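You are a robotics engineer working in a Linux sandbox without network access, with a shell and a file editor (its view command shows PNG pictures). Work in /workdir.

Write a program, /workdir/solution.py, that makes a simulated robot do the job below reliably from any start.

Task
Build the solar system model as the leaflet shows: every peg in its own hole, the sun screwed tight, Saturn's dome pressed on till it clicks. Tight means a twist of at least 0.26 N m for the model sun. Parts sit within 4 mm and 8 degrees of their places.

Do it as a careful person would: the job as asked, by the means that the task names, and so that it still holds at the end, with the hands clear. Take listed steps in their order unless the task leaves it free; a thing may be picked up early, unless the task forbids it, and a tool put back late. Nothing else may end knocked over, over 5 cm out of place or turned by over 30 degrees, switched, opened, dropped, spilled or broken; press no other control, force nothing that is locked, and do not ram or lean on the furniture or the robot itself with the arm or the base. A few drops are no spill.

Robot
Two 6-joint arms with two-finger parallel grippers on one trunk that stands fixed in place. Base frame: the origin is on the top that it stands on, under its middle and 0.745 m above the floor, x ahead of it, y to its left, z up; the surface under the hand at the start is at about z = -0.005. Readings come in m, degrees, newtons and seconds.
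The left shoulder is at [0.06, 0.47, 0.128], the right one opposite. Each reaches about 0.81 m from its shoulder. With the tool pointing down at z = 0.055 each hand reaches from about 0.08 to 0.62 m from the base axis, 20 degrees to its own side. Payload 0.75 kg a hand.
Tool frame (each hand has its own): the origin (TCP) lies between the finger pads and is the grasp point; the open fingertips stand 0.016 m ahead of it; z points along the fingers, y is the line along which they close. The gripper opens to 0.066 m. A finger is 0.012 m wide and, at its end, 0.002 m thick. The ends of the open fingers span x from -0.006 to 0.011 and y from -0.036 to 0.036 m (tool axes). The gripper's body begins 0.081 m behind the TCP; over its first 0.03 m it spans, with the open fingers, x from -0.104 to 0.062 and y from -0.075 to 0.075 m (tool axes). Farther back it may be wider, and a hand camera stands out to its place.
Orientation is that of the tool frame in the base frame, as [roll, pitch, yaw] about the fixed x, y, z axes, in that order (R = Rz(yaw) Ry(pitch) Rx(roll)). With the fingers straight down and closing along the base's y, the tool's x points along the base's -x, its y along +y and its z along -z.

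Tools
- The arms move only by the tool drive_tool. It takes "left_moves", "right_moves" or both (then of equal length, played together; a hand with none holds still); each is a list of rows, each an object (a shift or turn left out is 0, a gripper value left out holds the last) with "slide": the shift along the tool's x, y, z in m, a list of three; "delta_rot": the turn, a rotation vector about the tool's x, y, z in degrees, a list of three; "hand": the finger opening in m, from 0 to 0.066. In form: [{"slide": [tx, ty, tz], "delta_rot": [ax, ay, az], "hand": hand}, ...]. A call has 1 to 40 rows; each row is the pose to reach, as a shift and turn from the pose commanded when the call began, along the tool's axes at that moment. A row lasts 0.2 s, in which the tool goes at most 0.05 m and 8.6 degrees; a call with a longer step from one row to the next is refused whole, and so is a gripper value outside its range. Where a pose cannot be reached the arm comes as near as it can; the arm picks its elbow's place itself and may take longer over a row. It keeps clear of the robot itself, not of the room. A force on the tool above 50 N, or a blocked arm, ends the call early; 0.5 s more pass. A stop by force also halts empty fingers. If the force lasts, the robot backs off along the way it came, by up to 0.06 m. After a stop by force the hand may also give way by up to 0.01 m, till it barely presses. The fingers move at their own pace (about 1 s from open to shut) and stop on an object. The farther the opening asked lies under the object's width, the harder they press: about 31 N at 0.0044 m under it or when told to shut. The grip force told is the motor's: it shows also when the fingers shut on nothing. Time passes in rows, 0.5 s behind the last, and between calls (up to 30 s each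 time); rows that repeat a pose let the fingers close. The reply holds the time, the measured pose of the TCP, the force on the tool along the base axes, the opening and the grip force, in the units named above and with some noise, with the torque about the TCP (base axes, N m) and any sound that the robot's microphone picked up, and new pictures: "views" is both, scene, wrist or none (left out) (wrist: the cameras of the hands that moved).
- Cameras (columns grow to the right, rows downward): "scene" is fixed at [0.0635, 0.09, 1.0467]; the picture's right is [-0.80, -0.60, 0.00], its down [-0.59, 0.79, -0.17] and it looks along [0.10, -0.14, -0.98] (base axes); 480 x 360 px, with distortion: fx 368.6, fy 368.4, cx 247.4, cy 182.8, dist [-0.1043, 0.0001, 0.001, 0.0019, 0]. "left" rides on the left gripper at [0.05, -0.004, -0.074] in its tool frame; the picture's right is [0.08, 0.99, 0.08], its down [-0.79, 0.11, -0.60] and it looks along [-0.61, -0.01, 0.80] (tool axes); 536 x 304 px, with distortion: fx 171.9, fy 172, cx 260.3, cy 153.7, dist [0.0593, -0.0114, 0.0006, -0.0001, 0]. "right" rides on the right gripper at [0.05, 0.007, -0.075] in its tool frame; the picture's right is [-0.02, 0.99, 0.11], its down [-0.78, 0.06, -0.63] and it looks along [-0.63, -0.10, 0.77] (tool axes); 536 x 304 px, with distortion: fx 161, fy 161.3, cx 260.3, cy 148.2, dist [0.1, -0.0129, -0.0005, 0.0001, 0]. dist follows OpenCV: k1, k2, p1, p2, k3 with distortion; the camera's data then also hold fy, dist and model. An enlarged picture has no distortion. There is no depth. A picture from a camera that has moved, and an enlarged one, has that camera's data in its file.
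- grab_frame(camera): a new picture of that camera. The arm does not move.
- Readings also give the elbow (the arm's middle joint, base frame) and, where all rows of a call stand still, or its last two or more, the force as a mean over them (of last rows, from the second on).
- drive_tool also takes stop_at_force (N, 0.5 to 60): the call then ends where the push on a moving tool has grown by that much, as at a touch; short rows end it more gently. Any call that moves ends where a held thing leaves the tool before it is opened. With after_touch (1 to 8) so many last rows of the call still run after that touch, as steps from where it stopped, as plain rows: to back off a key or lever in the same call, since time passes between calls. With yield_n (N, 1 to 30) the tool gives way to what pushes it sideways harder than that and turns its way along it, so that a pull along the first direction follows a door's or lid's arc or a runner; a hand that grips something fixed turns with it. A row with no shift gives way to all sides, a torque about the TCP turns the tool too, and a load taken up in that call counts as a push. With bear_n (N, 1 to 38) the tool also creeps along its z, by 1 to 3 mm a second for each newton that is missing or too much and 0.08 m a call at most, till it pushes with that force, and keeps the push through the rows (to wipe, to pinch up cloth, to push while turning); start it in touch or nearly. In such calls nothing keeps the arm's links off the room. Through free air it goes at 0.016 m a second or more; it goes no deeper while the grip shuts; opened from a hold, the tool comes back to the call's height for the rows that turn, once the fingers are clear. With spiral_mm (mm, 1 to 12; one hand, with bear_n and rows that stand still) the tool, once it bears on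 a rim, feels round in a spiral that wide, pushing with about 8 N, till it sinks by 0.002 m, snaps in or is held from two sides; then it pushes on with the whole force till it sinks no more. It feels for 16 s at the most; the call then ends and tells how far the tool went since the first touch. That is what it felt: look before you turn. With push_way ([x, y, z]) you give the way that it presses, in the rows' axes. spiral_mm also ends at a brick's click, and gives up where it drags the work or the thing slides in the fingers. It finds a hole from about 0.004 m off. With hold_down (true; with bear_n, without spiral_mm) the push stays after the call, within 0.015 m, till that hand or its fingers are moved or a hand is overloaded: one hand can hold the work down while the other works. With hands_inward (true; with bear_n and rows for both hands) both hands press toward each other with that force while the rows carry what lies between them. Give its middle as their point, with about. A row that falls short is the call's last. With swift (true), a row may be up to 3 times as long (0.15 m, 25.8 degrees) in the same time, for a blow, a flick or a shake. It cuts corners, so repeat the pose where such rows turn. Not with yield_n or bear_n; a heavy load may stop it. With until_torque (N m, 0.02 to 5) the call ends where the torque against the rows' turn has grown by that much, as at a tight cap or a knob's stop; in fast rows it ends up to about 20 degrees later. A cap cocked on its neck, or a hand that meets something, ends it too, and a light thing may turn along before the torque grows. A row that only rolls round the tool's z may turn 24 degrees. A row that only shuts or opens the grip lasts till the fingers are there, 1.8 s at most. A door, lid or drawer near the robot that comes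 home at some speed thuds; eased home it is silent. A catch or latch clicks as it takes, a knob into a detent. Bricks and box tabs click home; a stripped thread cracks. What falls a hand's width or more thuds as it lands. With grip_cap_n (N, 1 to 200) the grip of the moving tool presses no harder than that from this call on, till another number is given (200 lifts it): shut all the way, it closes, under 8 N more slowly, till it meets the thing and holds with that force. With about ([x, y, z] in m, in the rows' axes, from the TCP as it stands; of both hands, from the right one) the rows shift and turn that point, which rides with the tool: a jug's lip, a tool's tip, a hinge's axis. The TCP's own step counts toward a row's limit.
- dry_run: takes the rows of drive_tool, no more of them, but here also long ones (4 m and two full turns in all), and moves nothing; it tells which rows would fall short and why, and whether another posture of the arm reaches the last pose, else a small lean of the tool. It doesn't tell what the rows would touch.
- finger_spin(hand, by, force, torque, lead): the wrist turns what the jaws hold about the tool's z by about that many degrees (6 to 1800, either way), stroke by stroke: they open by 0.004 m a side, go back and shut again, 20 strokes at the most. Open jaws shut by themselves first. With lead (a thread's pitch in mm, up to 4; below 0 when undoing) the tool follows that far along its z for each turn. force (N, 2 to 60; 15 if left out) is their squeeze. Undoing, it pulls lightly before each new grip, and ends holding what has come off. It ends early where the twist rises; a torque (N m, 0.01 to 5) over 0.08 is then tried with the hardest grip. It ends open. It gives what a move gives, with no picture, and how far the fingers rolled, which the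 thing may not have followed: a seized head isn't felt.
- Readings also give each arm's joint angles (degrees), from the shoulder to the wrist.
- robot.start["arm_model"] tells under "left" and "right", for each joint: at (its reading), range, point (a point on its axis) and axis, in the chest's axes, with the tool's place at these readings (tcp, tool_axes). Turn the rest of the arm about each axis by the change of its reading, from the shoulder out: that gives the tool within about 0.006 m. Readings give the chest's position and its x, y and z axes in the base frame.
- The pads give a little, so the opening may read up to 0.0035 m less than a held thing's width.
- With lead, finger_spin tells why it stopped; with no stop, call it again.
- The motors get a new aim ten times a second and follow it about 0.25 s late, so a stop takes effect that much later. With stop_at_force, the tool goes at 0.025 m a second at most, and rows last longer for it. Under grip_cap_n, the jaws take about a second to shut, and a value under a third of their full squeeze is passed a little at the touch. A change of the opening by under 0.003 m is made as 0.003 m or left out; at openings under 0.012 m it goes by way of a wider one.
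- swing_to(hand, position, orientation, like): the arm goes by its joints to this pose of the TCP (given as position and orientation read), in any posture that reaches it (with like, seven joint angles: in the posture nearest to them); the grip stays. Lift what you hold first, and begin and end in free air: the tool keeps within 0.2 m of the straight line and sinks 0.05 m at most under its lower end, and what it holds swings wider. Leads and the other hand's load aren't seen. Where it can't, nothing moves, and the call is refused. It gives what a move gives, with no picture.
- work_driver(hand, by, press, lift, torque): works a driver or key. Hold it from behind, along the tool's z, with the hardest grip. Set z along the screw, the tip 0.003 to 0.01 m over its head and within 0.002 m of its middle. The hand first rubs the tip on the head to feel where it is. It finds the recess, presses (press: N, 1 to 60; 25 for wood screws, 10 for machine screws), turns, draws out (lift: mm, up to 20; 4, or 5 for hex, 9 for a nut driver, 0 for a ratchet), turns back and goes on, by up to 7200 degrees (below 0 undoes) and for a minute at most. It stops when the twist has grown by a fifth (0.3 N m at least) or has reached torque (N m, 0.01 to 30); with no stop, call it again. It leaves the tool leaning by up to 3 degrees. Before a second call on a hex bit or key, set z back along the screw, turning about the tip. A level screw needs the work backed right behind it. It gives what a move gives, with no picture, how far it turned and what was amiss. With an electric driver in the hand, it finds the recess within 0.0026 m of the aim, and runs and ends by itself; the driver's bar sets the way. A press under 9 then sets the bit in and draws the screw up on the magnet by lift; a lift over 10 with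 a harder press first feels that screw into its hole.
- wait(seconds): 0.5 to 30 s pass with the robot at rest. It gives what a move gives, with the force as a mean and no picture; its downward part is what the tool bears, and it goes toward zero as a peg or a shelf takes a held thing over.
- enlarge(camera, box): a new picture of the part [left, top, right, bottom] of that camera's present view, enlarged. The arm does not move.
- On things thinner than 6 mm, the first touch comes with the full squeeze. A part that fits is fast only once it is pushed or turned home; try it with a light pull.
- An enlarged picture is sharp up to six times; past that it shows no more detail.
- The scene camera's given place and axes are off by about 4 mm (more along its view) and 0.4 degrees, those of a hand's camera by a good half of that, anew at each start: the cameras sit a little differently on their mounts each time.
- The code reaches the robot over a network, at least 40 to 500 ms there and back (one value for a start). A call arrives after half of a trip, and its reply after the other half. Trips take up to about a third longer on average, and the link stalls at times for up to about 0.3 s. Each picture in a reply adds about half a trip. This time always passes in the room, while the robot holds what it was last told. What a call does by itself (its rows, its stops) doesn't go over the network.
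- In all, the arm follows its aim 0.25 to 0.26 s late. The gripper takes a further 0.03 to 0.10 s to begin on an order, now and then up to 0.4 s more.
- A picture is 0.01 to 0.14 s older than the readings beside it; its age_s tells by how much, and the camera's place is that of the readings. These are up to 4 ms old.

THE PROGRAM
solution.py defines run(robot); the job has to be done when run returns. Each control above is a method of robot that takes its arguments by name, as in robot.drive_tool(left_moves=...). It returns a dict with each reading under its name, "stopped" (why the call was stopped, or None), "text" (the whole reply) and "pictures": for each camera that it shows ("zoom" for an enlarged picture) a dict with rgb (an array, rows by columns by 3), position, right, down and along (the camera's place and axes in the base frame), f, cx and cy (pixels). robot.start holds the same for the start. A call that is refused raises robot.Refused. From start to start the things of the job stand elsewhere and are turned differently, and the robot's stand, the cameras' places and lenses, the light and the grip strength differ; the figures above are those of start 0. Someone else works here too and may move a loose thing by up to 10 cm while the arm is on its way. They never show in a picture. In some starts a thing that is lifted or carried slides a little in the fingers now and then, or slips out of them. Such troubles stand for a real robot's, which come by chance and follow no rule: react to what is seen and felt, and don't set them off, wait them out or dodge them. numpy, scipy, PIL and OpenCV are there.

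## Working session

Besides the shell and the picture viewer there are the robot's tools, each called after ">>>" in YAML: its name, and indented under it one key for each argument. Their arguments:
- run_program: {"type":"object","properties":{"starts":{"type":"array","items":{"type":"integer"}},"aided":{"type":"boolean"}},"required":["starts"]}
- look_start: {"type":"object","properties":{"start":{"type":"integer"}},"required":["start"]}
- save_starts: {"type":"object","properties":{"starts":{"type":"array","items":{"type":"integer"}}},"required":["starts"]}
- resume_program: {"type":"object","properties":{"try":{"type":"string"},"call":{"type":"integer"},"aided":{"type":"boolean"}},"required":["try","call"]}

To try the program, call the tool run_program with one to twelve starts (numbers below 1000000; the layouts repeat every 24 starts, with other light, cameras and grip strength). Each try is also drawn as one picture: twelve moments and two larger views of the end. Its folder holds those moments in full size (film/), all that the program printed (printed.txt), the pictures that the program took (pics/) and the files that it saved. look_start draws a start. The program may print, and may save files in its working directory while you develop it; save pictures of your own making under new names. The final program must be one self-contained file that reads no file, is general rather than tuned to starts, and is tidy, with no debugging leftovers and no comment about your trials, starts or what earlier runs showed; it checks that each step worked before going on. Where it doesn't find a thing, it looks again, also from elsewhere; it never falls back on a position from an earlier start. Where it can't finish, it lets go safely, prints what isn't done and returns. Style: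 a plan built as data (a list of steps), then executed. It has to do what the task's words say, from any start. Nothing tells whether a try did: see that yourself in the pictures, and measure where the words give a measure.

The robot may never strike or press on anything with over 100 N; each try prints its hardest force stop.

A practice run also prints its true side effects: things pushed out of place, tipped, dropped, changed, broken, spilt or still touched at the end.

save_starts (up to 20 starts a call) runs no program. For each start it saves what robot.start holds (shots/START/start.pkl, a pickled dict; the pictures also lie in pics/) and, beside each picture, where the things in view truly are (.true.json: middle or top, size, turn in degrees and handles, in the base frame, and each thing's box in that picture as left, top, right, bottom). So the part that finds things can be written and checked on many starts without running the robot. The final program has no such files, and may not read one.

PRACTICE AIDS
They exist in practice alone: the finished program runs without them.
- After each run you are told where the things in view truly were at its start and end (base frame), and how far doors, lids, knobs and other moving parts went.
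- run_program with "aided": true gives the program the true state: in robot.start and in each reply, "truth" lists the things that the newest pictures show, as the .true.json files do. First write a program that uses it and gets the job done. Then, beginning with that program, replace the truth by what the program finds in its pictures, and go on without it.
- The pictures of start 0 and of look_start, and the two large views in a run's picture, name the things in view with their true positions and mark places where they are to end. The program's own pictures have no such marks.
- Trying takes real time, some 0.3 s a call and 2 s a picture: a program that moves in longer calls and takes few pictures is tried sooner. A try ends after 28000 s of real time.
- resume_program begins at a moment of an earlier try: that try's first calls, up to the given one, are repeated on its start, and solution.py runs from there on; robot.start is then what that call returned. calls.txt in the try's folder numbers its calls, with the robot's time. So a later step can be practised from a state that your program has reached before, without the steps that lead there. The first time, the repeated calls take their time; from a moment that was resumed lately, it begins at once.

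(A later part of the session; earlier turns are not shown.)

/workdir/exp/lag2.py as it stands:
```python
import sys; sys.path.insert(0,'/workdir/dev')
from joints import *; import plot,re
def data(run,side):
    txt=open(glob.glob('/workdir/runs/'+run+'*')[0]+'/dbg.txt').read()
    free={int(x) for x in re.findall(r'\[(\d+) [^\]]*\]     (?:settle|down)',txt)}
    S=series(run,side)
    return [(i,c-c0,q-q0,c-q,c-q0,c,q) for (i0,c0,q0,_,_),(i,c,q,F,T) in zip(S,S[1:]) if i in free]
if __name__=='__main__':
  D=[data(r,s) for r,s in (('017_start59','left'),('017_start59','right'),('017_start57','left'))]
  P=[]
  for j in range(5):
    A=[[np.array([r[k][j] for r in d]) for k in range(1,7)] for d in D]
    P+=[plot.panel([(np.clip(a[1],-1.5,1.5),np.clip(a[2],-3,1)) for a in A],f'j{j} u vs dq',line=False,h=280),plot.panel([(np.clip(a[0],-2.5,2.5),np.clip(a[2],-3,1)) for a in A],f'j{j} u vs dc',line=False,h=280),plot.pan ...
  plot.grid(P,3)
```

```bash
cd /workdir && cat src/30_arm.py src/40_plan.py
```

```text
# ------------------------------------------------------------------ the arms

OPEN = .066
TCP = np.zeros(3)
STIFFNESS = np.array([43, 265, 227, 78, 37, 10.4])
# How far the joints come to rest behind their aims when they turn down and when they turn up.
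LAG = np.array([[-.25, -1.7, -1., 0, 0, -.4], [.35, -.35, -.1, 0, 0, .4]]) * DEG
JOINT_AXES = [2, 1, 1, 2, 1, 2]
JOINT_LIMITS = np.array([[-170, 170], [-85, 78], [22, 160], [-100, 100], [20, 120], [-165, 165]]) * DEG
# Expected size of an arm's errors: joint zeros, camera shift and turn, base shift and
# tilt, lengths of upper arm and forearm.
ERROR_SIZES = np.r_[.03, .02, .02, .08, .05, .04, [.0025] * 3, [.004] * 3,
                    [.008] * 3, .006, .006, .0015, .0015]
NO_ERROR = 0 * ERROR_SIZES


class Arm:
    """One arm.  Poses are true ones unless called read or aim; the load is in tool axes."""

    def __init__(self, robot, side):
        self.robot, self.side, self.reply = robot, side, robot.start
        model = robot.start['arm_model'][side]
        chest = np.array(robot.start['chest position'])
        points, tcp = np.array(model['point']) + chest, np.array(model['tcp']) + chest
        self.shoulder, self.sign = points[1], np.sign(points[1, 1])
        self.links = norm([points[3] - points[1], points[5] - points[3], tcp - points[5]], axis=1)
        self.lens = robot.start['pictures'][side]
        C, M = camera_pose(self.lens)
        R = rot(rotvec(np.array(model['tool_axes']).T))
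        self.mount = R.T @ (C - self.read()[0]), R.T @ M
        self.error = NO_ERROR
        self.aim, self.aim_known, self.lag = self.angles, False, LAG
        self.opening, self.load, self.heard = OPEN, None, ''

    # -- kinematics

    def base(self, error):
        return self.shoulder + error[12:15], turn(0, error[15]) @ turn(1, error[16])

    def forward(self, q, error=NO_ERROR):
        p, R = self.base(error)
        upper, fore, hand = self.links + np.r_[error[17:], 0]
        for i, length in enumerate([0, upper, fore, 0, 0, hand]):
            R = R @ turn(JOINT_AXES[i], q[..., i] + error[i])
            p = p + length * R[..., 2]
        return p, R

    def joints(self, p, R, error=NO_ERROR):
        origin, B = self.base(error)
        upper, fore, hand = self.links + np.r_[error[17:], 0]
        x, y, z = np.moveaxis((p - hand * R[..., 2] - origin) @ B, -1, 0)
        waist = np.arctan2(y, x)
        elbow = np.arccos(np.clip((x * x + y * y + z * z - upper ** 2 - fore ** 2)
                                  / (2 * upper * fore), -1, 1))
        lift = np.arctan2(np.hypot(x, y), z) - np.arctan2(fore * np.sin(elbow),
                                                          upper + fore * np.cos(elbow))
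        W = inv(B @ turn(2, waist) @ turn(1, lift + elbow)) @ R
        return np.stack([waist, lift, elbow, np.arctan2(W[..., 1, 2], W[..., 0, 2]),
                         np.arccos(np.clip(W[..., 2, 2], -1, 1)),
                         np.arctan2(W[..., 2, 1], -W[..., 2, 0])], -1) - error[:6]

    def camera(self, q, error=None):
        error = self.error if error is None else error
        p, R = self.forward(q, error)
        return p + R @ (self.mount[0] + error[6:9]), R @ rot(error[9:12]) @ self.mount[1]

    def leeway(self, p, R):
        """How far the joints stay from their limits at these poses."""
        q = self.joints(p, R, self.error)
        return np.minimum(q - JOINT_LIMITS[:, 0], JOINT_LIMITS[:, 1] - q).min(-1)

    # -- readings

    def reading(self, name):
        return self.reply[f'{self.side}_{name}']

    def read(self):
        R = Rotation.from_euler('xyz', self.reading('orientation'), degrees=True).as_matrix()
        return np.array(self.reading('position')), R

    @property
    def angles(self):
        return self.joints(*self.read())

    def pose(self):
        return self.forward(self.angles, self.error)

    def place_of(self, point=TCP):
        p, R = self.pose()
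        return p + R @ point

    def held(self):
        return self.load.moved(*self.pose())

    # -- camera

    def enlarge(self, box):
        reply = self.robot.enlarge(camera=self.side, box=[int(round(b)) for b in box])
        return View(reply['pictures']['zoom'], self)

    def look(self, points=None):
        """The sharpest picture that holds those of the points which the camera can see."""
        lens = self.lens
        size = np.array(lens['rgb'].shape[1::-1])
        if points is None:
            return self.enlarge([0, 0, *size])
        C, M = self.camera(self.angles)
        d = (points - C) @ M
        xy = np.clip(d[:, :2] / np.maximum(d[:, 2:], .01), -1.8, 1.8)
        r2 = dot(xy, xy)[:, None]
        uv = lens['f'] * xy * (1 + lens['dist'][0] * r2 + lens['dist'][1] * r2 ** 2)
        uv = np.clip(uv + [lens['cx'], lens['cy']], 0, size)
        half = size * np.clip((np.ptp(uv, axis=0) / size).max(), 1 / 5, 1) / 2
        middle = np.clip((uv.min(0) + uv.max(0)) / 2, half, size - half)
        return self.enlarge([*(middle - half), *(middle + half)])

    def scan(self):
        """Overlapping enlarged pictures of all that shows above and between the fingers."""
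        size = np.array(self.lens['rgb'].shape[1::-1])
        corners = [(x, y) for y in (0, .29) for x in (0, .3, .6)] + [(.3, .58)]
        return [self.enlarge([*(size * c), *(size * np.add(c, .4))]) for c in corners]

    # -- motion

    def drive(self, aims, opening=None, **options):
        """Send the motors through these joint angles, a row each.  Tells why they stopped early."""
        for first in range(0, len(aims), 40):
            p0, R0 = self.forward(self.aim)
            rows = [{'slide': (R0.T @ (p - p0)).tolist(), 'delta_rot': (rotvec(R0.T @ R) / DEG).tolist()}
                    for p, R in zip(*self.forward(np.array(aims[first:first + 40])))]
            if opening is not None:
                self.opening = rows[0]['hand'] = float(np.clip(opening, 0, OPEN))
            self.reply = self.robot.drive_tool(**{self.side + '_moves': rows}, **options)
            self.heard += str(self.reply.get('heard') or '')
            self.aim = aims[first:first + 40][-1]
            if self.reply['stopped'] or 'bear_n' in options:
                self.aim, self.aim_known = self.angles + self.lag.mean(0), False
                return self.reply['stopped']
        return None

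    def reset_aim(self):
        """Make the motors' aim known exactly; to be done in free air."""
        if not self.aim_known:
            aim = self.angles
            self.reply = self.robot.swing_to(hand=self.side, position=self.reading('position'),
                                             orientation=self.reading('orientation'))
            self.aim, self.aim_known = aim, True

    def follow(self, path, pace=.035, touch=False, **options):
        """Drive along a finely drawn path of poses; in free air, learn how the joints lag."""
        q = self.joints(*path, self.error)
        p, R = path
        cost = np.maximum(norm(np.diff(p, axis=0), axis=1) / pace,
                          norm(rotvec(inv(R[:-1]) @ R[1:]), axis=1) / (6 * DEG))
        gone = np.r_[0, np.cumsum(cost + 1e-9)]
        rows = np.r_[0, .5, np.ones(int(gone[-1])), .5].cumsum()
        q = np.stack([np.interp(rows / rows[-1] * gone[-1], gone, j) for j in q.T], -1)
        rising, moving = np.gradient(q, axis=0) > 0, np.ptp(q, axis=0) > .04 * DEG
        lag = np.where(rising, self.lag[1], self.lag[0])
        stopped = self.drive(q + np.where(moving, lag, self.aim - self.angles), **options)
        if self.aim_known and not touch:
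            learn = moving & (np.array([~rising[-1], rising[-1]]) | (LAG[0] == LAG[1]))
            self.lag = LAG + np.clip(self.lag - LAG + .7 * learn * (q[-1] - self.angles), -DEG, DEG)
        return stopped

    def slide(self, goal, R=None, point=TCP, pace=.012, **options):
        """Move a point that rides with the tool straight to its goal."""
        p0, R0 = self.pose()
        t = np.linspace(0, 1, 20)[:, None]
        axes = rot(t * rotvec((R0 if R is None else R) @ R0.T)) @ R0
        return self.follow(((1 - t) * (p0 + R0 @ point) + t * goal - axes @ point, axes), pace, **options)

    def settle(self, goal, R, point, tolerance=.001):
        """Slide there, and again until the point is within the tolerance."""
        for _ in range(5):
            self.slide(goal, R, point, pace=.008)
            dbg('    settle', mm(self.place_of(point) - goal), ((self.lag - LAG) / DEG).round(2).ravel())
            if norm((self.place_of(point) - goal) * [1, 1, .6]) < tolerance:
                break

    def roll(self, angle, pace=22 * DEG, **options):
        """Turn the last joint alone to this angle."""
        aims = np.tile(self.aim, (int(abs(angle - self.aim[5]) / pace) + 1, 1))
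        aims[:, 5] = np.linspace(self.aim[5], angle, len(aims) + 1)[1:]
        return self.drive(aims, **options)

    def press(self, newtons, point=TCP):
        """Lean straight down on what the hand touches at that point, by the joints' spring."""
        p, R = self.forward(self.angles + 1e-5 * np.eye(6), self.error)
        torque = newtons * (self.place_of(point) - p - R @ point)[:, 2] / 1e-5
        play = (self.lag[1] - self.lag[0]) / 2 * np.tanh(torque / .3)
        aim = self.angles + self.lag.mean(0) + play + torque / STIFFNESS
        aim[5] = self.aim[5]
        rows = int(abs(aim - self.aim).max() / (.4 * DEG)) + 2
        return self.drive(np.linspace(self.aim, aim, rows)[1:])

    def grip(self, opening, **options):
        self.drive([self.aim], opening, **options)
        self.opening = max(self.opening, self.reading('grip_width'))

    def holds(self, part):
        return -.0065 < self.reading('grip_width') - 2 * part.radius < .002

    def arc(self, poses, n=40):
        """A path through these poses that swings about the shoulder."""
        keys = []
        for p, R in poses:
            wrist = p - self.links[2] * R[:, 2] - self.shoulder
            azimuth = np.arctan2(wrist[1], wrist[0])
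            R = tool_axes(azimuth).T @ R
            lean = tip_over(UP, R[:, 2])
            keys.append([azimuth, *(turn(2, -azimuth) @ (p - self.shoulder)), *rotvec(lean),
                         rotvec(lean.T @ R)[2]])
        k = np.concatenate([np.linspace(a, b, n) for a, b in zip(keys, keys[1:])])
        p = self.shoulder + np.einsum('nij,nj->ni', turn(2, k[:, 0]), k[:, 1:4])
        return p, tool_axes(k[:, 0]) @ rot(k[:, 4:7]) @ turn(2, k[:, 7])


class Calibration:
    """Fits both arms' errors, the disc's pose and the kit's scale to pictures of the disc."""

    def __init__(self, arms, disc):
        self.arms, self.disc = arms, disc
        self.sights = {arm: [] for arm in arms}
        self.usual = np.r_[disc.origin, disc.yaw, disc.scale, NO_ERROR, NO_ERROR]
        self.sizes = np.r_[.05, .05, .02, .2, .04, ERROR_SIZES, ERROR_SIZES]
        self.state = 0 * self.sizes

    def add(self, view, covariance):
        floor = np.diag([.0002] * 3 + [.0006] * 3) ** 2
        weight = np.linalg.inv(np.linalg.cholesky(covariance + floor))
        self.sights[view.arm].append((view.joints, self.disc.local(view.C),
                                      turn(2, -self.disc.yaw) @ view.M, weight))
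        self.solve()

    def apply(self, state):
        x = self.usual + state * self.sizes
        self.disc.origin, self.disc.yaw, self.disc.scale = x[:3], x[3], x[4]
        for arm, error in zip(self.arms, np.split(x[5:], 2)):
            arm.error = error

    def misfit(self, state, data):
        self.apply(state)
        out = []
        for arm, (q, place, axes, weight) in data.items():
            C, M = arm.camera(q)
            seen = turn(2, self.disc.yaw) @ axes
            shift = np.einsum('ni,nij->nj', C - self.disc.world(place), seen)
            D = inv(seen) @ M
            twist = (D - inv(D))[:, [2, 0, 1], [1, 2, 0]] / 2
            out.append(np.einsum('nij,nj->ni', weight, np.c_[shift, twist]))
        return np.concatenate(out)

    def solve(self):
        data = {arm: [np.array(c) for c in zip(*rows)] for arm, rows in self.sights.items() if rows}
        eye = np.eye(len(self.state))
        for k in range(8):
            r = self.misfit(self.state, data)
            J = np.array([(self.misfit(self.state + 1e-4 * e, data) - r).ravel() / 1e-4 for e in eye])
            weighted = J / np.repeat(1 + (k > 1) * dot(r, r) / 30, 6)
            step = np.linalg.solve(weighted @ J.T + eye, weighted @ r.ravel() + self.state)
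            self.state -= step
            if k > 1 and abs(step).max() < .01:
                break
        self.apply(self.state)


# ------------------------------------------------------------------ choosing poses

def block(xs, ys, zs):
    return np.stack(np.meshgrid(xs, ys, zs), -1).reshape(-1, 3)


def hand_points(opening):
    """Points on the fingers, their rail, the cameras and the wrist, in tool axes."""
    points = [block([-.022, 0, .022], np.linspace(-.077, .077, 13), [-.07, -.098]),
              block([.042, .054, .066], [-.014, 0, .014], [-.067, -.095]),
              block(np.linspace(-.12, -.06, 5), [-.026, 0, .026], [-.092, -.14])]
    points += [.048 * circle(10) + z * UP for z in (-.135, -.17, -.205, -.24)]
    for z in (.016, .01, .004, -.004, -.014, -.025, -.036, -.047, -.06):
        low, high, thick = (np.interp(z, [-.047, .016], ends)
                            for ends in ([-.03, -.005], [.032, .011], [.027, .003]))
        ys = np.outer([1, -1], [opening / 2, opening / 2 + thick]).ravel()
        points.append(block(np.linspace(low, high, 3), ys, [z]))
    return np.concatenate(points)


def opening_for(part):
    return min(OPEN, 2 * part.radius + .016)


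class Terrain:
    """The heights of all that the hands keep clear of, widened by several margins."""
    CELL, CORNER, SHAPE = .002, np.array([-.2, -.8]), (550, 800)

    def __init__(self, board, disc, parts):
        xy = self.CORNER + self.CELL * (np.moveaxis(np.indices(self.SHAPE), 0, -1) + .5)
        X = np.dstack([xy, np.zeros(self.SHAPE)])
        x, y, _ = np.moveaxis(board.local(X), -1, 0)
        level = np.full(self.SHAPE, TABLE_LEVEL)
        for mx, my, half_x, half_y, top in [(0, 0, *BOARD_HALF, BOARD_LEVEL)] + FIXTURES:
            level[(abs(x - mx) < half_x) & (abs(y - my) < half_y)] = top
        level[norm(disc.local(X)[..., :2], axis=-1) < DISC_RADIUS] = 0
        leaflet = np.minimum(2 * (y - .165), 4 * (.34 - abs(x + .02)))
        laundry = np.minimum(x - .39, .11)
        level = np.maximum(level, TABLE_LEVEL + np.maximum(np.minimum(leaflet, .28), laundry))
        height = board.origin[2] + board.scale * level
        for radius, top in ((.055, .055), (.035, .105), (.024, 1.)):
            height[norm(xy, axis=-1) < radius] = top
        height[(abs(xy[..., 0]) < .11) & (abs(abs(xy[..., 1]) - .47) < .11)] = .03
        for part in parts:
            bounds = part.bounds()
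            X = block(*(np.arange(a, b, .0015) for a, b in zip(bounds.min(0), bounds.max(0))))
            X = X[part.contains(X)]
            np.maximum.at(height, self.cells(X), X[:, 2])
        self.maps = [cv2.dilate(height, cv2.getStructuringElement(cv2.MORPH_ELLIPSE, (n, n)))
                     for n in (3, 7, 13, 25)]
        self.maps[-1] = np.maximum(self.maps[0], np.minimum(self.maps[-1], board.origin[2] + .07))

    def cells(self, X):
        index = np.clip((X[..., :2] - self.CORNER) / self.CELL, 0, np.subtract(self.SHAPE, 1))
        return tuple(np.moveaxis(index.astype(int), -1, 0))

    def depths(self, p, R, points):
        """For each margin, how deep these tool points would lie in the terrain."""
        X = p[:, None] + points @ inv(R)
        cells = self.cells(X)
        return np.array([(heights[cells] - X[..., 2]).max(1) for heights in self.maps])

    def rate(self, arm, goal, R, point, opening, back):
        """The cost of bringing a tool point to the goal with these axes, from so far back."""
        p = goal - np.einsum('...ij,...j', R, point)
        R = np.broadcast_to(R, p.shape + (3,))
        before = p - back * R[..., 2]
        above = flat(before) + UP * np.maximum(before[..., 2:], p[..., 2:] + .095)
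        leeway = np.min([arm.leeway(place, R) for place in (p, before, above)], axis=0)
        ok, cost = leeway > 3 * DEG, np.full(leeway.shape, np.inf)
        depths = np.maximum(*(self.depths(place[ok], R[ok], hand_points(opening)) for place in (p, before)))
        tilt = angle_between(R[ok][..., 2], -UP)
        elbow = arm.joints(p[ok], R[ok], arm.error)[:, 2]
        cost[ok] = (np.clip(depths[:3].T / .003, 0, [5, 1, 1]) @ [20, 4, 1] + (tilt / (30 * DEG)) ** 2
                    + np.exp(1 - leeway[ok] / (6 * DEG)) + np.exp((50 * DEG - elbow) / (15 * DEG)))
        return cost


# Ways to take a part by its ball: the place between the pads with its cost, and the tool's
# tilt about the closing line and lean across it, both against the part's axis.
GRIP_POINTS = [(.002, .004, 0), (.002, .008, .5), (.002, .012, 1.5), (.005, .012, 2), (-.001, .012, 2)]
SPINS = turn(2, np.arange(24) * 15 * DEG)
Grasp = namedtuple('Grasp', 'cost arm axes point')


def grasp_table(part):
    leans = [0] if part.name in ('bowl', 'ring', 'dome') else [0, 12, -12] + [24, -24] * int(part.radius > .01)
    rows = [(turn(0, lean * DEG) @ tool_axes(0., tilt * DEG), [x, 0, z],
             cost + (lean / 15) ** 2 + (min(tilt - 16, 0) / 20) ** 2)
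            for x, z, cost in GRIP_POINTS for lean in leans for tilt in range(-72, 73, 8)]
    return [np.array(column) for column in zip(*rows)]


def rate_grasps(terrain, arm, part):
    """For each way to hold the part as it lies: the least cost and the tool's axes for that."""
    axes, points, costs = grasp_table(part)
    lying = tip_over(UP, part.axis) @ turn(2, np.arctan2(part.axis[1], part.axis[0]))
    R = lying @ SPINS @ axes[:, None]
    cost = terrain.rate(arm, part.centre, R, points[:, None], opening_for(part), part.radius + .02)
    return cost.min(1) + costs / 2, R[np.arange(len(R)), cost.argmin(1)], points


def best_grasp(terrain, arms, part, goal):
    """The best way to take the part so that it can be put down as the goal."""
    grasps = []
    for arm in arms:
        cost, axes, points = rate_grasps(terrain, arm, part)
        cost = cost + rate_grasps(terrain, arm, goal.moved(.003 * UP))[0]
        grasps.append(Grasp(cost.min(), arm, axes[cost.argmin()], points[cost.argmin()]))
    return min(grasps, key=lambda grasp: grasp.cost)
```

```bash
cd /workdir && cat src/50_job.py; cat dev/mk.sh; ls dev exp
```

```text
# ------------------------------------------------------------------ the job

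# Poses of the left hand (the right one mirrors them): x, y, z, heading and tilt in degrees.
REST = (.28, .45, .22, 0, 0)
SURVEY = [(.29, .05, .20, -20, 0), (.19, .02, .15, 10, 20), (.21, .05, .18, -160, 5),
          (.14, .20, .18, -70, 15), (.12, .30, .20, 10, 0), (.24, .42, .20, -120, 0),
          (.27, .42, .19, 0, 5), (.42, .42, .19, -70, 0), (.33, .24, .18, 0, 10),
          (.37, .20, .17, -110, 15)]
CARRIER = {'ring': 'bowl', 'dome': 'ring'}
TIGHT = .47  # N m as read: the 0.26 asked for, the wrist's friction and a reserve


class Trouble(Exception):
    """Something did not work out; the step may be tried again."""


class Builder:
    """Knows where things are, and has a method for each kind of step in PLAN."""

    def __init__(self, robot):
        self.arms = [Arm(robot, side) for side in ('left', 'right')]
        self.arm = self.disc = self.board = self.calibration = None
        self.parts, self.fitted = {}, []

    # -- getting about

    def terrain(self, without=None):
        return Terrain(self.board, self.disc, [p for p in self.parts.values() if p.name != without])

    def swing(self, arm, x, y, z, heading, tilt):
        goal = np.array([x, arm.sign * y, z]), tool_axes(arm.sign * heading * DEG, tilt * DEG)
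        arm.follow(arm.arc([arm.pose(), goal]))

    def use(self, arm):
        """Make room for this arm (or for none) by sending the one at work to its rest."""
        if self.arm not in (None, arm):
            self.travel(np.multiply(REST[:3], [1, self.arm.sign, 1]), tool_axes(0.))
        self.arm = arm

    def travel(self, p, R, opening=None):
        """Rise, cross as low as is safe, and come down to the pose."""
        arm = self.arm
        terrain, (p0, R0) = self.terrain(), arm.pose()
        points = np.r_[hand_points(arm.opening), arm.load.bounds() if arm.load else [TCP]]
        routes = []
        for bend in (0, -.04, .04, -.08, .08):
            path, axes = arm.arc([(p0, R0), (p, R)])
            bow = np.sin(np.linspace(0, np.pi, len(path)))[:, None]
            path += bend * bow * unit(flat(path - arm.shoulder))
            level = (path[:, 2] + terrain.depths(path, axes, points)[-1]).max() + .018
            path[:, 2] = np.linspace(max(level, p0[2]), max(level, p[2]), len(path))
            routes.append((level + abs(bend) / 2 - 2 * min(0, arm.leeway(path, axes).min()), path, axes))
        cost, path, axes = min(routes, key=lambda route: route[0])
        dbg('  travel', mm(p), 'level', mm(path[[0, -1], 2]), 'cost', round(cost, 3), 'leeway', round(arm.leeway(path, axes).min() / DEG))
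        if cost > .6:
            raise Trouble('there is no free way for the hand')
        stopped = path[0, 2] > p0[2] + .003 and arm.slide(path[0], pace=.025)
        arm.reset_aim()
        stopped = stopped or arm.follow((path, axes), opening=opening)
        if stopped or path[-1, 2] > p[2] + .003 and arm.slide(p, R, pace=.02):
            raise Trouble('the arm was stopped on its way')

    # -- looking

    def calibrate(self, arm):
        if self.disc is None:
            ahead = np.array([.31, 0, .02])
            self.disc = Disc.find(arm.look(ahead + circle(8) * [.15, .24, 0]), ahead)
            if self.disc is None:
                return
            self.calibration = Calibration(self.arms, self.disc)
        view = arm.look(self.disc.world(.115 * circle(12)))
        covariance = self.disc.track(view) if self.disc.snap(view) else None
        if covariance is None and len(self.calibration.sights[arm]) > 2:
            view.place()
            covariance = self.disc.track(view)
        if covariance is not None:
            self.calibration.add(view, covariance)

    def survey(self):
        """Take pictures all over the table and find the parts; the first time, calibrate too."""
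        self.use(None)
        views = []
        for arm in self.arms:
            self.swing(arm, *REST)
            arm.reset_aim()
        for arm in self.arms:
            arm.grip(OPEN)
            for pose in SURVEY:
                self.swing(arm, *pose)
                views += arm.scan()
                if self.board is None:
                    self.calibrate(arm)
            self.swing(arm, *REST)
        if self.disc is None or min(map(len, self.calibration.sights.values())) < 4:
            self.disc = None
            raise Trouble('the orbit disc was not seen well enough')
        self.board = self.board or Disc(self.disc.origin, self.disc.yaw, self.disc.scale)
        dbg('disc', self.disc.origin, self.disc.yaw / DEG, self.disc.scale, [len(s) for s in self.calibration.sights.values()])
        for view in views:
            view.place()
        self.note_parts(views)

    def note_parts(self, views):
        loose = [name for name in SHAPES if name not in self.fitted]
        found = find_parts(loose, views, self.disc, [self.parts[name] for name in self.fitted])
        dbg('found', *[f'{n}{mm(p.centre).round().astype(int).tolist()} t{p.tilt / DEG:.0f} m{p.match:.2f}' for n, p in found.items()])
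        self.parts.update(found)

    def go_round(self, centre, distance):
        """Take the camera to several sides of a place, pausing at each."""
        terrain, point = self.terrain(), distance * UP
        axes = (SPINS[:, None] @ tool_axes(0., np.arange(0, 41, 10) * DEG)).reshape(4, -1, 3, 3)[:, :15]
        costs = {arm: terrain.rate(arm, centre, axes, point, OPEN, 0) for arm in self.arms}
        self.use(min(self.arms, key=lambda arm: np.minimum(costs[arm].min(1), 8).sum()))
        sides = [R[cost.argmin()] for R, cost in zip(axes, costs[self.arm]) if cost.min() < 8]
        for R in sorted(sides, key=lambda R: self.arm.joints(centre - R @ point, R)[5]):
            self.travel(centre - R @ point, R, OPEN)
            yield self.arm

    def locate(self, name):
        """The part's pose; a lost one is sought near its last place, then everywhere."""
        if name in self.parts and self.parts[name].match == 0:
            last = self.parts.pop(name).centre
            last = flat(last) + self.disc.origin * UP
            self.note_parts([view for arm in self.go_round(last, .12) for view in arm.scan()])
        if name not in self.parts:
            self.survey()
        if name not in self.parts:
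            raise Trouble(f'the {name} is nowhere to be seen')
        part = self.parts[name]
        if part.tilt > 10 * DEG or part.match < .6:
            ball = part.centre + (max(part.length, part.radius) + .006) * np.r_[np.eye(3), -np.eye(3), circle(8)]
            views = [arm.look(ball) for arm in self.go_round(part.centre, .06 + part.radius)]
            part = self.parts[name] = part.recognise(views)
            dbg('inspected', name, mm(part.centre), part.axis, round(part.tilt / DEG), round(part.match, 2), len(views))
            if part.match < .4:
                self.lose(part, 'did not show from nearby')
        return part

    def lose(self, part, how):
        self.parts[part.name] = part.at(part.centre, part.axis)
        if part.name in self.fitted:
            self.fitted.remove(part.name)
        raise Trouble(f'the {part.name} {how}')

    def see(self, part, slack=.03):
        """A fresh fit of the part, from where the hand is."""
        view = self.arm.look(part.bounds(.008))
        seen = part.at(part.centre, part.axis, part.floor).fit([view], (.004, .002, .001, .0007), slack=slack)
        dbg('  see', part.name, mm(seen.centre - part.centre), 'foot', mm(seen.foot - part.foot), 'tilt', round(seen.tilt / DEG, 1), 'match', round(seen.match, 2))
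        if seen.match < .4:
            self.lose(part, 'is not where it was')
        self.parts[part.name] = seen
        return seen

    def see_disc(self, near):
        """Place the disc anew, most exactly near that point, and with it all that it carries."""
        view = self.arm.look(self.disc.world(.115 * circle(12)))
        if self.disc.track(view) is None:
            view = self.arm.look()
            if not self.disc.snap(view) or self.disc.track(view) is None:
                dbg('  NO TRACK')
                return
        C, M = self.arm.camera(view.joints)
        D = M @ view.M.T
        R = turn(2, rotvec(D)[2])
        shift = C + D @ (near - view.C) - R @ near
        dbg('  disc', mm(shift + R @ near - near), (rotvec(D) / DEG).round(2))
        self.disc = Disc(shift + R @ self.disc.origin, self.disc.yaw + rotvec(D)[2], self.disc.scale)
        for name in self.fitted:
            self.parts[name] = self.parts[name].moved(shift, R)

    def see_load(self):
        """Measure how the part sits in the fingers."""
        arm = self.arm
        part, (p, R) = arm.held(), arm.pose()
        if not arm.holds(part):
            arm.load = None
            self.lose(part, 'slipped out of the fingers')
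        view = arm.look(part.bounds(.008))
        seen = part.at(part.centre, part.axis).fit([view], (.004, .002, .001, .0007), slack=.03)
        dbg('  load', mm(R.T @ (seen.centre - p)), 'moved', mm(R.T @ (seen.centre - part.centre)), 'foot', mm(R.T @ (seen.foot - part.foot)), 'match', round(seen.match, 2), arm.reading('grip_width'))
        if seen.match > .35:
            arm.load = seen.moved(-R.T @ p, R.T)

    # -- handling

    def seat(self, part, hole):
        """The part as it is let go at that place, and how far it has sunk in or on by then."""
        axis, scale = UP, self.disc.scale
        if hole in HOLES:
            foot, sunk = self.disc.world(HOLES[hole] - HOLE_DEPTH * UP), scale * HOLE_DEPTH
        elif hole in CARRIER:
            carrier = self.parts[CARRIER[hole]]
            half = carrier.top if hole == 'dome' else 0
            axis = carrier.axis
            foot, sunk = carrier.centre + half * axis, scale * PIN_HEIGHT - 2 * half
        else:
            foot, sunk = self.disc.world(THREAD_START * UP), scale * (STUD_HEIGHT - THREAD_START)
        return part.at(foot + part.length * axis, axis, self.disc.origin[2] + .001), sunk

    def choose_move(self, part):
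        """A grasp and a hole: the part's own, or a spare one where the grasp has to be changed."""
        terrain, goal = self.terrain(part.name), self.seat(part, part.name)[0]
        direct = best_grasp(terrain, self.arms, part, goal)
        moves = [(direct.cost, direct, part.name)]
        if direct.cost > 7 and part.name in HOLES:
            for hole in [h for h in HOLES if h not in self.fitted + [part.name]]:
                stop = self.seat(part, hole)[0]
                first = best_grasp(terrain, self.arms, part, stop)
                moves.append((first.cost + best_grasp(terrain, self.arms, stop, goal).cost + 2, first, hole))
        cost, grasp, hole = min(moves, key=lambda move: move[0])
        dbg('MOVE', part.name, 'to', hole, grasp.arm.side, 'cost', round(cost, 1), 'direct', round(direct.cost, 1), 'tilt', round(angle_between(grasp.axes[:, 2], -UP) / DEG), 'axis in tool', grasp.axes.T @ part.axis, mm(grasp.point))
        if cost > 40:
            raise Trouble(f'the hands cannot get at the {part.name}')
        return grasp, hole

    def reach_for(self, part, R, point):
        """Bring the open fingers round the part, looking at it on the way."""
        self.travel(part.centre - R @ (point + (part.radius + .02) * UP), R, opening_for(part))
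        part = self.see(part)
        self.arm.slide(part.centre, R, point + .012 * UP, pace=.008)
        self.arm.slide(part.centre, R, point + .004 * UP, pace=.008)
        self.arm.settle(part.centre, R, point)
        return part

    def pick(self, part, grasp):
        arm = grasp.arm
        self.use(arm)
        part = self.reach_for(part, grasp.axes, grasp.point)
        p, R = arm.pose()
        arm.grip(0)
        dbg('  shut', arm.reading('grip_width'), round(2 * part.radius, 4), arm.reading('ft_force'))
        if not arm.holds(part):
            self.let_go(part)
            self.lose(part, 'was missed by the fingers')
        arm.load = self.parts.pop(part.name).moved(-R.T @ p, R.T)
        arm.slide(p + .03 * UP, R, touch=True)
        self.see_load()

    def let_go(self, part):
        arm = self.arm
        arm.grip(opening_for(part))
        arm.load = None
        p, R = arm.pose()
        arm.slide(p - (part.radius + .02) * R[:, 2], R, pace=.008, touch=True)

    def carry(self, goal, height):
        """Bring the load over its goal, turned as suits the arm best.  Gives the tool's axes."""
        arm, load = self.arm, self.arm.load
        R = tip_over(UP, goal.axis) @ SPINS @ tip_over(tool_axes(0.) @ load.axis, UP) @ tool_axes(0.)
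        cost = self.terrain().rate(arm, goal.centre + .003 * UP, R, load.centre, opening_for(load), load.radius + .02)
        dbg('  carry cost', round(cost.min(), 1))
        if cost.min() > 60:
            raise Trouble(f'the {load.name} sits badly in the fingers')
        R = R[cost.argmin()]
        self.travel(goal.foot + height * UP - R @ load.foot, R)
        return R

    def insert(self, hole):
        """Set the load into its hole or onto its pin, and let go of it there."""
        arm = self.arm
        goal, sunk = self.seat(arm.load, hole)
        R = self.carry(goal, sunk + .025)
        for attempt in range(6):
            if hole in CARRIER:
                arm.slide(goal.foot + (sunk + .04) * UP - .035 * unit(flat(R[:, 0])), R, arm.load.foot)
            self.see_disc(goal.foot)
            if hole in CARRIER:
                self.see(self.parts[CARRIER[hole]])
            self.see_load()
            goal, sunk = self.seat(arm.load, hole)
            R, tip = tip_over(R @ arm.load.axis, goal.axis) @ R, arm.load.foot
            mouth = goal.foot + sunk * goal.axis
            for height in (.02, .012, .007):
                arm.slide(mouth + height * UP, R, tip, pace=.008)
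                dbg('    down', mm(arm.place_of(tip) - mouth - height * UP))
            arm.settle(mouth + .003 * UP, R, tip, .0007)
            arm.slide(mouth - .005 * goal.axis, R, tip, pace=.003, touch=True)
            dbg('  in', mm(arm.place_of(tip) - mouth), arm.reading('ft_force'))
            if arm.place_of(tip)[2] > mouth[2] - .0025 and attempt >= 2:
                arm.drive([arm.aim] * 3, bear_n=5, spiral_mm=3, push_way=(R.T @ -UP).tolist())
                dbg('  spiral', mm(arm.place_of(tip) - mouth), arm.reading('ft_force'))
            if arm.place_of(tip)[2] < mouth[2] - .0025:
                arm.slide(goal.foot - .002 * UP, R, tip, pace=.004, touch=True)
                dbg('  home', mm(arm.place_of(tip) - goal.foot), arm.reading('ft_force'))
                if arm.place_of(tip)[2] > goal.foot[2] + .0015:
                    arm.press(6, tip)
                    dbg('  pressed', mm(arm.place_of(tip) - goal.foot), arm.reading('ft_force'))
                    arm.press(0, tip)
                if arm.place_of(tip)[2] < goal.foot[2] + .003:
                    self.let_go(goal)
                    return
            arm.slide(arm.place_of(tip) * [1, 1, 0] + (mouth[2] + .025) * UP, R, tip, touch=True)
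            arm.reset_aim()
        raise Trouble(f'the {goal.name} does not go into its place')

    def sits(self, part, hole):
        """Look whether the part sits at that place."""
        self.see_disc(self.seat(part, hole)[0].foot)
        goal = self.seat(part, hole)[0]
        seen = self.see(goal, slack=.06)
        return abs(seen.centre - goal.centre)[2] < .0022 and norm(seen.foot - goal.foot) < .0035 and seen.tilt < 7.5 * DEG

    # -- the steps

    def fit(self, name):
        """Put the part in its place."""
        for _ in range(3):
            part = self.locate(name)
            grasp, hole = self.choose_move(part)
            self.pick(part, grasp)
            self.insert(hole)
            if self.sits(part, hole) and hole == name:
                self.fitted.append(name)
                return
        raise Trouble(f'the {name} does not sit right')

    def screw(self, name):
        """Turn the sun down its thread in strokes, bearing on it so that the disc stays put."""
        self.use(min(self.arms, key=lambda arm: norm(arm.shoulder - self.disc.origin)))
        arm, sun, point = self.arm, self.parts[name], .005 * UP
        x, y, _ = sun.centre - arm.shoulder
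        R = tool_axes(np.arctan2(y, x)) @ turn(2, -155 * DEG)
        self.reach_for(sun, R, point)
        for _ in range(8):
            self.see_disc(self.disc.origin)
            sun = self.see(self.parts[name], slack=.001)
            to_go = (sun.foot - self.disc.origin)[2] / (self.disc.scale * THREAD_PITCH) * 2 * np.pi
            arm.settle(sun.centre, R, point)
            arm.grip(0)
            arm.press(9, point)
            dbg('stroke', mm(sun.foot - self.disc.origin), 'to go', round(to_go / DEG), arm.reading('ft_force'))
            free = min(arm.aim[5] + to_go - 80 * DEG, JOINT_LIMITS[5, 1])
            if free > arm.aim[5]:
                arm.roll(free, 14 * DEG, until_torque=.2)
                dbg('  rolled', round(arm.angles[5] / DEG), arm.reading('wrist_torque'), arm.reading('ft_force'))
            tight = arm.aim[5] < JOINT_LIMITS[5, 1] - 10 * DEG and self.tighten(point)
            arm.roll(arm.angles[5])
            arm.press(0, point)
            if tight:
                self.let_go(sun)
                self.see_disc(self.disc.origin)
                sun = self.see(self.parts[name], slack=.001)
                dbg('tight', mm(sun.foot - self.disc.origin))
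                return
            arm.grip(OPEN)
            arm.roll(arm.joints(sun.centre - R @ point, R, arm.error)[5])
        self.let_go(sun)
        raise Trouble('the sun does not get tight')

    def tighten(self, point):
        """Turn on in small steps.  Tells whether the twist was reached before the stroke's end."""
        arm, straining = self.arm, 0
        arm.press(11, point)
        while arm.aim[5] < JOINT_LIMITS[5, 1] and straining < 14:
            twist = arm.reading('wrist_torque')[2]
            dbg('    twist', round(arm.angles[5] / DEG, 1), twist, arm.reading('ft_force'))
            if twist >= TIGHT:
                return True
            if twist > .22:
                straining += 1
                arm.press(11 + straining / 2, point)
            arm.roll(arm.aim[5] + (1 if twist > .17 else 3) * DEG)
        return False

    def click(self, name):
        """Press on the dome with the shut fingertips until it is heard to snap home."""
        if 'snap' in self.arm.heard:
            return
        dome, tips = self.parts[name], np.array([.003, 0, .016])
        terrain, axes = self.terrain(name), (SPINS[:, None] @ tool_axes(0., [0, .2, .4])).reshape(-1, 3, 3)
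        costs = {arm: terrain.rate(arm, dome.centre + dome.top * UP, axes, tips, .03, .02) for arm in self.arms}
        self.use(min(self.arms, key=lambda arm: costs[arm].min()))
        arm, R = self.arm, axes[costs[self.arm].argmin()]
        self.travel(dome.centre + (dome.top + .025) * UP - R @ tips, R, .04)
        dome = self.see(dome)
        top = dome.centre + dome.top * UP
        arm.grip(0)
        arm.slide(top + .01 * UP, R, tips)
        arm.settle(top + .004 * UP, R, tips)
        arm.slide(top - .002 * UP, R, tips, pace=.003, touch=True)
        for newtons in range(6, 43, 4):
            arm.press(newtons, tips)
            dbg('  press', newtons, mm(arm.place_of(tips) - top), arm.reading('ft_force'), arm.heard)
            if 'snap' in arm.heard or norm(arm.place_of(tips) - top) > .009:
                break
        arm.press(0, tips)
        arm.slide(top + .03 * UP, R, tips, touch=True)
        arm.grip(OPEN)
        if 'snap' not in arm.heard:
            raise Trouble('the dome did not click')


PLAN = [('survey',), ('fit', 'sun'), ('screw', 'sun'),
        ('fit', 'venus'), ('fit', 'mercury'),
        ('fit', 'mars'), ('fit', 'moon'), ('fit', 'earth'),
        ('fit', 'neptune'), ('fit', 'uranus'), ('fit', 'jupiter'),
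        ('fit', 'bowl'), ('fit', 'ring'), ('fit', 'dome'), ('click', 'dome')]


def run(robot):
    builder = Builder(robot)
    for index, (step, *arguments) in enumerate(PLAN):
        for _ in range(4):
            try:
                dbg('STEP', step, *arguments)
                getattr(builder, step)(*arguments)
                break
            except Trouble as trouble:
                print(f'{step}: {trouble}')
                dbg('TROUBLE', trouble)
                if builder.arm and builder.arm.load:
                    return
        else:
            print('Not done:', PLAN[index:])
            break
    builder.use(None)
#!/bin/sh
cd /workdir; cat src/*.py "$@" dev/harness.py > solution.py; python3 -c "import ast;ast.parse(open('solution.py').read())"
dev:
__pycache__
cache.py
cases.py
det.sh
harness.py
joints.py
mk.sh
plot.py
replay.py
resume.txt
show.py
truths.pkl
views.py
z.py

exp:
an1.py
an2.py
an3.py
an4.py
an5.py
base.py
col.py
crop.py
det1.py
det2.py
det3.py
det4.py
e1.py
e2.py
e3.py
e4.py
e5.py
fing.py
fit1.py
gam.py
kin.py
lag.py
lag2.py
lag3.py
map.py
map2.py
pl1.py
plot.py
sh1.py
sh2.py
sh3.py
sh4.py
stiff.py
vis.py
x1.py
x2.py
x3.py
x4.py
x5.py
x6.py
x7.py
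```

```bash
cd /workdir && cat dev/harness.py dev/replay.py dev/cases.py exp/fit1.py; ls runs | tail; cat dev/resume.txt
```

```text
# ---- development harness (not part of the final program)
import pickle as _pk, time as _time, traceback as _tb, os as _os, sys as _sys
np.set_printoptions(precision=4, suppress=True, linewidth=200)
class Rec:
    def __init__(s, robot):
        s.r = robot; s.start = robot.start; s.Refused = robot.Refused; s.truth = {}; s.n = 0; s.old = None; s.z = 0
        if robot.start.get('time_s', 1) > 0:
            _sys.path.insert(0, '/workdir/dev'); import replay
            run, n = open('/workdir/dev/resume.txt').read().split()
            s.old = replay.Replay('/workdir/runs/' + run); s.upto = int(n); s.start = s.old.start; s.old.Refused = s.Refused
        s.log = [('start', {}, s.strip(s.start))]; s.tr(s.start); s.t = 0; s.w0 = _time.time()
        s.out = open('dbg.txt', 'w')
    def tr(s, r):
        for t in r.get('truth') or []: s.truth[t['name'].split()[-1]] = t
    def strip(s, r):
        r = dict(r); r['pictures'] = {k: {a: b for a, b in v.items() if a != 'rgb'} for k, v in r.get('pictures', {}).items()}; return r
    def __getattr__(s, name):
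        if name.startswith('__'): raise AttributeError(name)
        def f(**kw):
            try: r = getattr(s.old if s.old and s.n < s.upto else s.r, name)(**kw)
            except s.Refused as e:
                s.n += 1; s.log.append((name, kw, {'refused': str(e)})); dbg('REFUSED', name, e); raise
            s.n += 1; s.z += name == 'enlarge'; s.log.append((name, kw, s.strip(r))); s.tr(r); s.t = r.get('time_s', s.t)
            if name != 'enlarge':
                x = [l for l in r['text'].split('\n') if l and not l.startswith(('time_s', 'left_', 'right_', 'chest', 'left joints allow', 'right joints allow'))]
                if x or r['stopped']: dbg('   >>', name, r['stopped'], '|', ' | '.join(x))
            return r
        return f
REC = None
def dbg(*a):
    if REC is None: return print(*a)
    print(f'[{REC.n} z{REC.z} {REC.t:.0f}s w{_time.time()-REC.w0:.0f}]', *a, file=REC.out, flush=True)
def mm(x): return np.round(np.asarray(x) * 1000, 1)
_main = run
def run(robot):
    global REC
    REC = Rec(robot)
    try: _main(REC)
    except BaseException:
        dbg(_tb.format_exc()); print('CRASH', _tb.format_exc()[-400:])
    finally:
        dbg('end'); _pk.dump(REC.log, open('log.pkl', 'wb'))
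import pickle,glob,cv2,numpy as np,sys,types
np.set_printoptions(precision=4,suppress=True,linewidth=200)
def load_src(extra=()):
    m=types.ModuleType('sol'); sys.modules['sol']=m; m.dbg=print; m.mm=lambda x:np.round(np.asarray(x)*1000,1)
    for f in sorted(glob.glob('/workdir/src/*.py'))+list(extra): exec(compile(open(f).read(),f,'exec'),m.__dict__)
    return m
class End(BaseException): pass
def zooms(run): return sorted(glob.glob(run+'/pics/*zoom.png'),key=lambda f:int(f.split('/')[-1].split('_')[0]))
def load_log(run):
    log=pickle.load(open(run+'/log.pkl','rb'))
    new=[l[2]['pictures']['zoom'] for l in log if l[0]=='enlarge' and 'refused' not in l[2] and 'file' not in l[2]['pictures']['zoom']]
    for p,f in zip(new[::-1],zooms(run)[::-1]): p['file']=f
    for c,p in log[0][2]['pictures'].items(): p.setdefault('file',f'{run}/pics/000_{c}.png')
    return log
def rgb(p): return cv2.imread(p['file'])[:,:,::-1].copy()
class Replay:
    class Refused(Exception): pass
    def __init__(s,run,stop=10**9):
        s.log=load_log(run); s.i=0; s.stop=stop; s.truth={}
        s.start=s.log[0][2]; s.tr(s.start)
        for c,p in s.start['pictures'].items(): p['rgb']=rgb(p)
    def tr(s,r):
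        for t in r.get('truth') or []: s.truth[t['name'].split()[-1]]=t
    def __getattr__(s,name):
        if name.startswith('__'): raise AttributeError(name)
        def f(**kw):
            s.i+=1
            if s.i>=len(s.log) or s.i>s.stop or s.log[s.i][0]!=name: raise End(s.i,name)
            r=s.log[s.i][2]
            if 'refused' in r: raise s.Refused(r['refused'])
            s.tr(r)
            if name=='enlarge':
                p=r['pictures']['zoom']; r=dict(r); r['pictures']={'zoom':dict(p,rgb=rgb(p))}
            return r
        return f
# single-view fit cases of a run -> cases/RUN.pkl (from the run's own cases.pkl, or by replay)
import sys,os; sys.path.insert(0,'/workdir/dev')
from replay import *
def rec(n,part,views,slack,who):
    return dict(n=n,who=who,name=part.name,scale=part.scale,centre=part.centre,axis=part.axis,floor=part.floor,slack=slack,
      views=[dict(n=n-len(views)+1+i,f=v.f,middle=v.middle,size=v.size,C=v.C,M=v.M,opening=v.opening,tool=v.tool) for i,v in enumerate(views)])
def build(run):
    m=types.ModuleType('old'); exec(open(run+'/solution.py').read(),m.__dict__); m.dbg=lambda *a:None; r=Replay(run); out=[]; fit=m.Part.fit
    def f(self,views,*a,**k):
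        who=sys._getframe(1).f_code.co_name
        if who in('see','see_load'): out.append(rec(r.i,self,views,k['slack'],who))
        return fit(self,views,*a,**k)
    m.Part.fit=f
    try: m._main(r)
    except BaseException as e: print(repr(e)[:80])
    pickle.dump(out,open(run+'/cases.pkl','wb')); print(run,len(out),r.i,len(r.log))
def load_cases(m,pat):
    for run in sorted(glob.glob('/workdir/runs/'+pat+'*')):
        log=load_log(run)
        for c in pickle.load(open(run+'/cases.pkl','rb')):
            vs=[]
            for d in c['views']:
                v=m.View.__new__(m.View); v.__dict__.update(d); v.rgb=rgb(log[d['n']][2]['pictures']['zoom']); vs.append(v)
            c['id']=run.split('/')[-1].replace('_start','s')+':%d'%c['n']
            yield c,m.Part(c['name'],c['scale'],c['centre'],c['axis'],c['floor']),vs
if __name__=='__main__':
    for a in sys.argv[1:]: build('/workdir/runs/'+a)
import sys,time; sys.path.insert(0,'/workdir/dev')
from cases import *; import show,plot
m=load_src(); out=[]; t0=time.time()
for c,p,vs in load_cases(m,sys.argv[1]):
    q=p.refit(vs,c['slack']) if hasattr(p,'refit') else p.at(p.centre,p.axis,p.floor).fit(vs,(.004,.002,.001,.0007),slack=c['slack'])
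    out.append((q.match,c,q,vs[0]))
print(len(out),time.time()-t0,np.percentile([o[0] for o in out],[2,5,10,25,50,75]))
out.sort(key=lambda o:o[0]); plot.grid([show.crop(m,v,q,size=380,reach=.0007,label=c['id']) for _,c,q,v in out[:16]],4)
010_start52
011_start52
012_start52
013_start52
014_start52
015_start59
016_start59
017_start52
017_start57
017_start59
009_start59 186
```

```bash
cd /workdir && cat exp/lag3.py | head -60; cat dev/joints.py; ls runs/*017* | head -40
```

```text
import sys; sys.path.insert(0,'/workdir/dev'); sys.path.insert(0,'/workdir/exp')
from lag2 import *
np.set_printoptions(precision=2)
r=Replay('/workdir/runs/009_start52'); A={s:m.Arm(r,s) for s in('left','right')}
for run,side in (('017_start59','left'),('017_start59','right'),('017_start57','left'),('017_start57','right')):
    a=A[side]; D=data(run,side); E=[]; 
    def cart(c,q):
        (p,R),(p2,R2)=a.forward(c*m.DEG),a.forward(q*m.DEG); B=m.turn(2,q[0]*m.DEG)
        return np.r_[B.T@(p2-p)*1000,B.T@m.rotvec(R2@R.T)/m.DEG]
    for d0,d1 in zip(D,D[1:]):
        if d1[0]==d0[0]+1 and all(d[2][1]>.1 and d[2][2]>.1 for d in(d0,d1)): E.append(cart(*d1[5:7])-cart(*d0[5:7]))
    E=np.array(E); print(run,side,len(E),'sd/sqrt2 rad,tan,z, rot',E.std(0)/2**.5); print(np.corrcoef(E[:,[0,2,4]].T)[[0,0,1],[1,2,2]])
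    S=series(run,side); H=np.array([cart(q0,q) for (i0,c0,q0,_,_),(i,c,q,F,T) in zip(S,S[1:]) if abs(c-c0).max()<1e-4]); print(' holds',len(H),np.median(abs(H),0)*1.48)
import sys; sys.path.insert(0,'/workdir/dev')
from replay import *
m=load_src()
def series(run,side):
    log=load_log(glob.glob('/workdir/runs/'+run+'*')[0]); st=log[0][2]
    for p in st['pictures'].values(): p['rgb']=np.zeros((304,536,3),'u1')
    a=m.Arm(types.SimpleNamespace(start=st),side); aim=None; out=[]
    for i,(name,kw,r) in enumerate(log):
        if 'refused' in r or name in('enlarge','start'): continue
        a.reply=r
        if name=='swing_to' and kw['hand']==side: aim=np.array(kw['position']),m.Rotation.from_euler('xyz',kw['orientation'],degrees=True).as_matrix()
        elif name=='drive_tool' and side+'_moves' in kw:
            row=kw[side+'_moves'][-1]
            if r['stopped'] or 'bear_n' in kw: aim=a.read()
            elif aim is not None: aim=aim[0]+aim[1]@row['slide'],aim[1]@m.rot(np.array(row['delta_rot'])*m.DEG)
        else: continue
        if aim is not None: out.append((i,a.joints(*aim)/m.DEG,a.joints(*a.read())/m.DEG,a.reading('ft_force'),a.reading('wrist_torque')))
    return out
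if __name__=='__main__':
    np.set_printoptions(precision=2,formatter={'float':lambda x:'%6.2f'%x})
    S=series(sys.argv[1],sys.argv[2]); lo,hi=(map(int,sys.argv[3:5]) if len(sys.argv)>3 else (0,9999))
    for (i0,c0,q0,_,_),(i,c,q,F,T) in zip(S,S[1:]):
        if lo<=i<=hi: print(i,'dc',c-c0,'dq',q-q0,'u',c-q)
runs/017_start52:
calls.txt
cases.pkl
dbg.txt
film
film.png
log.pkl
pics
printed.txt
solution.py

runs/017_start57:
calls.txt
cases.pkl
dbg.txt
film
film.png
log.pkl
pics
printed.txt
solution.py

runs/017_start59:
calls.txt
cases.pkl
dbg.txt
film
film.png
log.pkl
pics
printed.txt
solution.py
```

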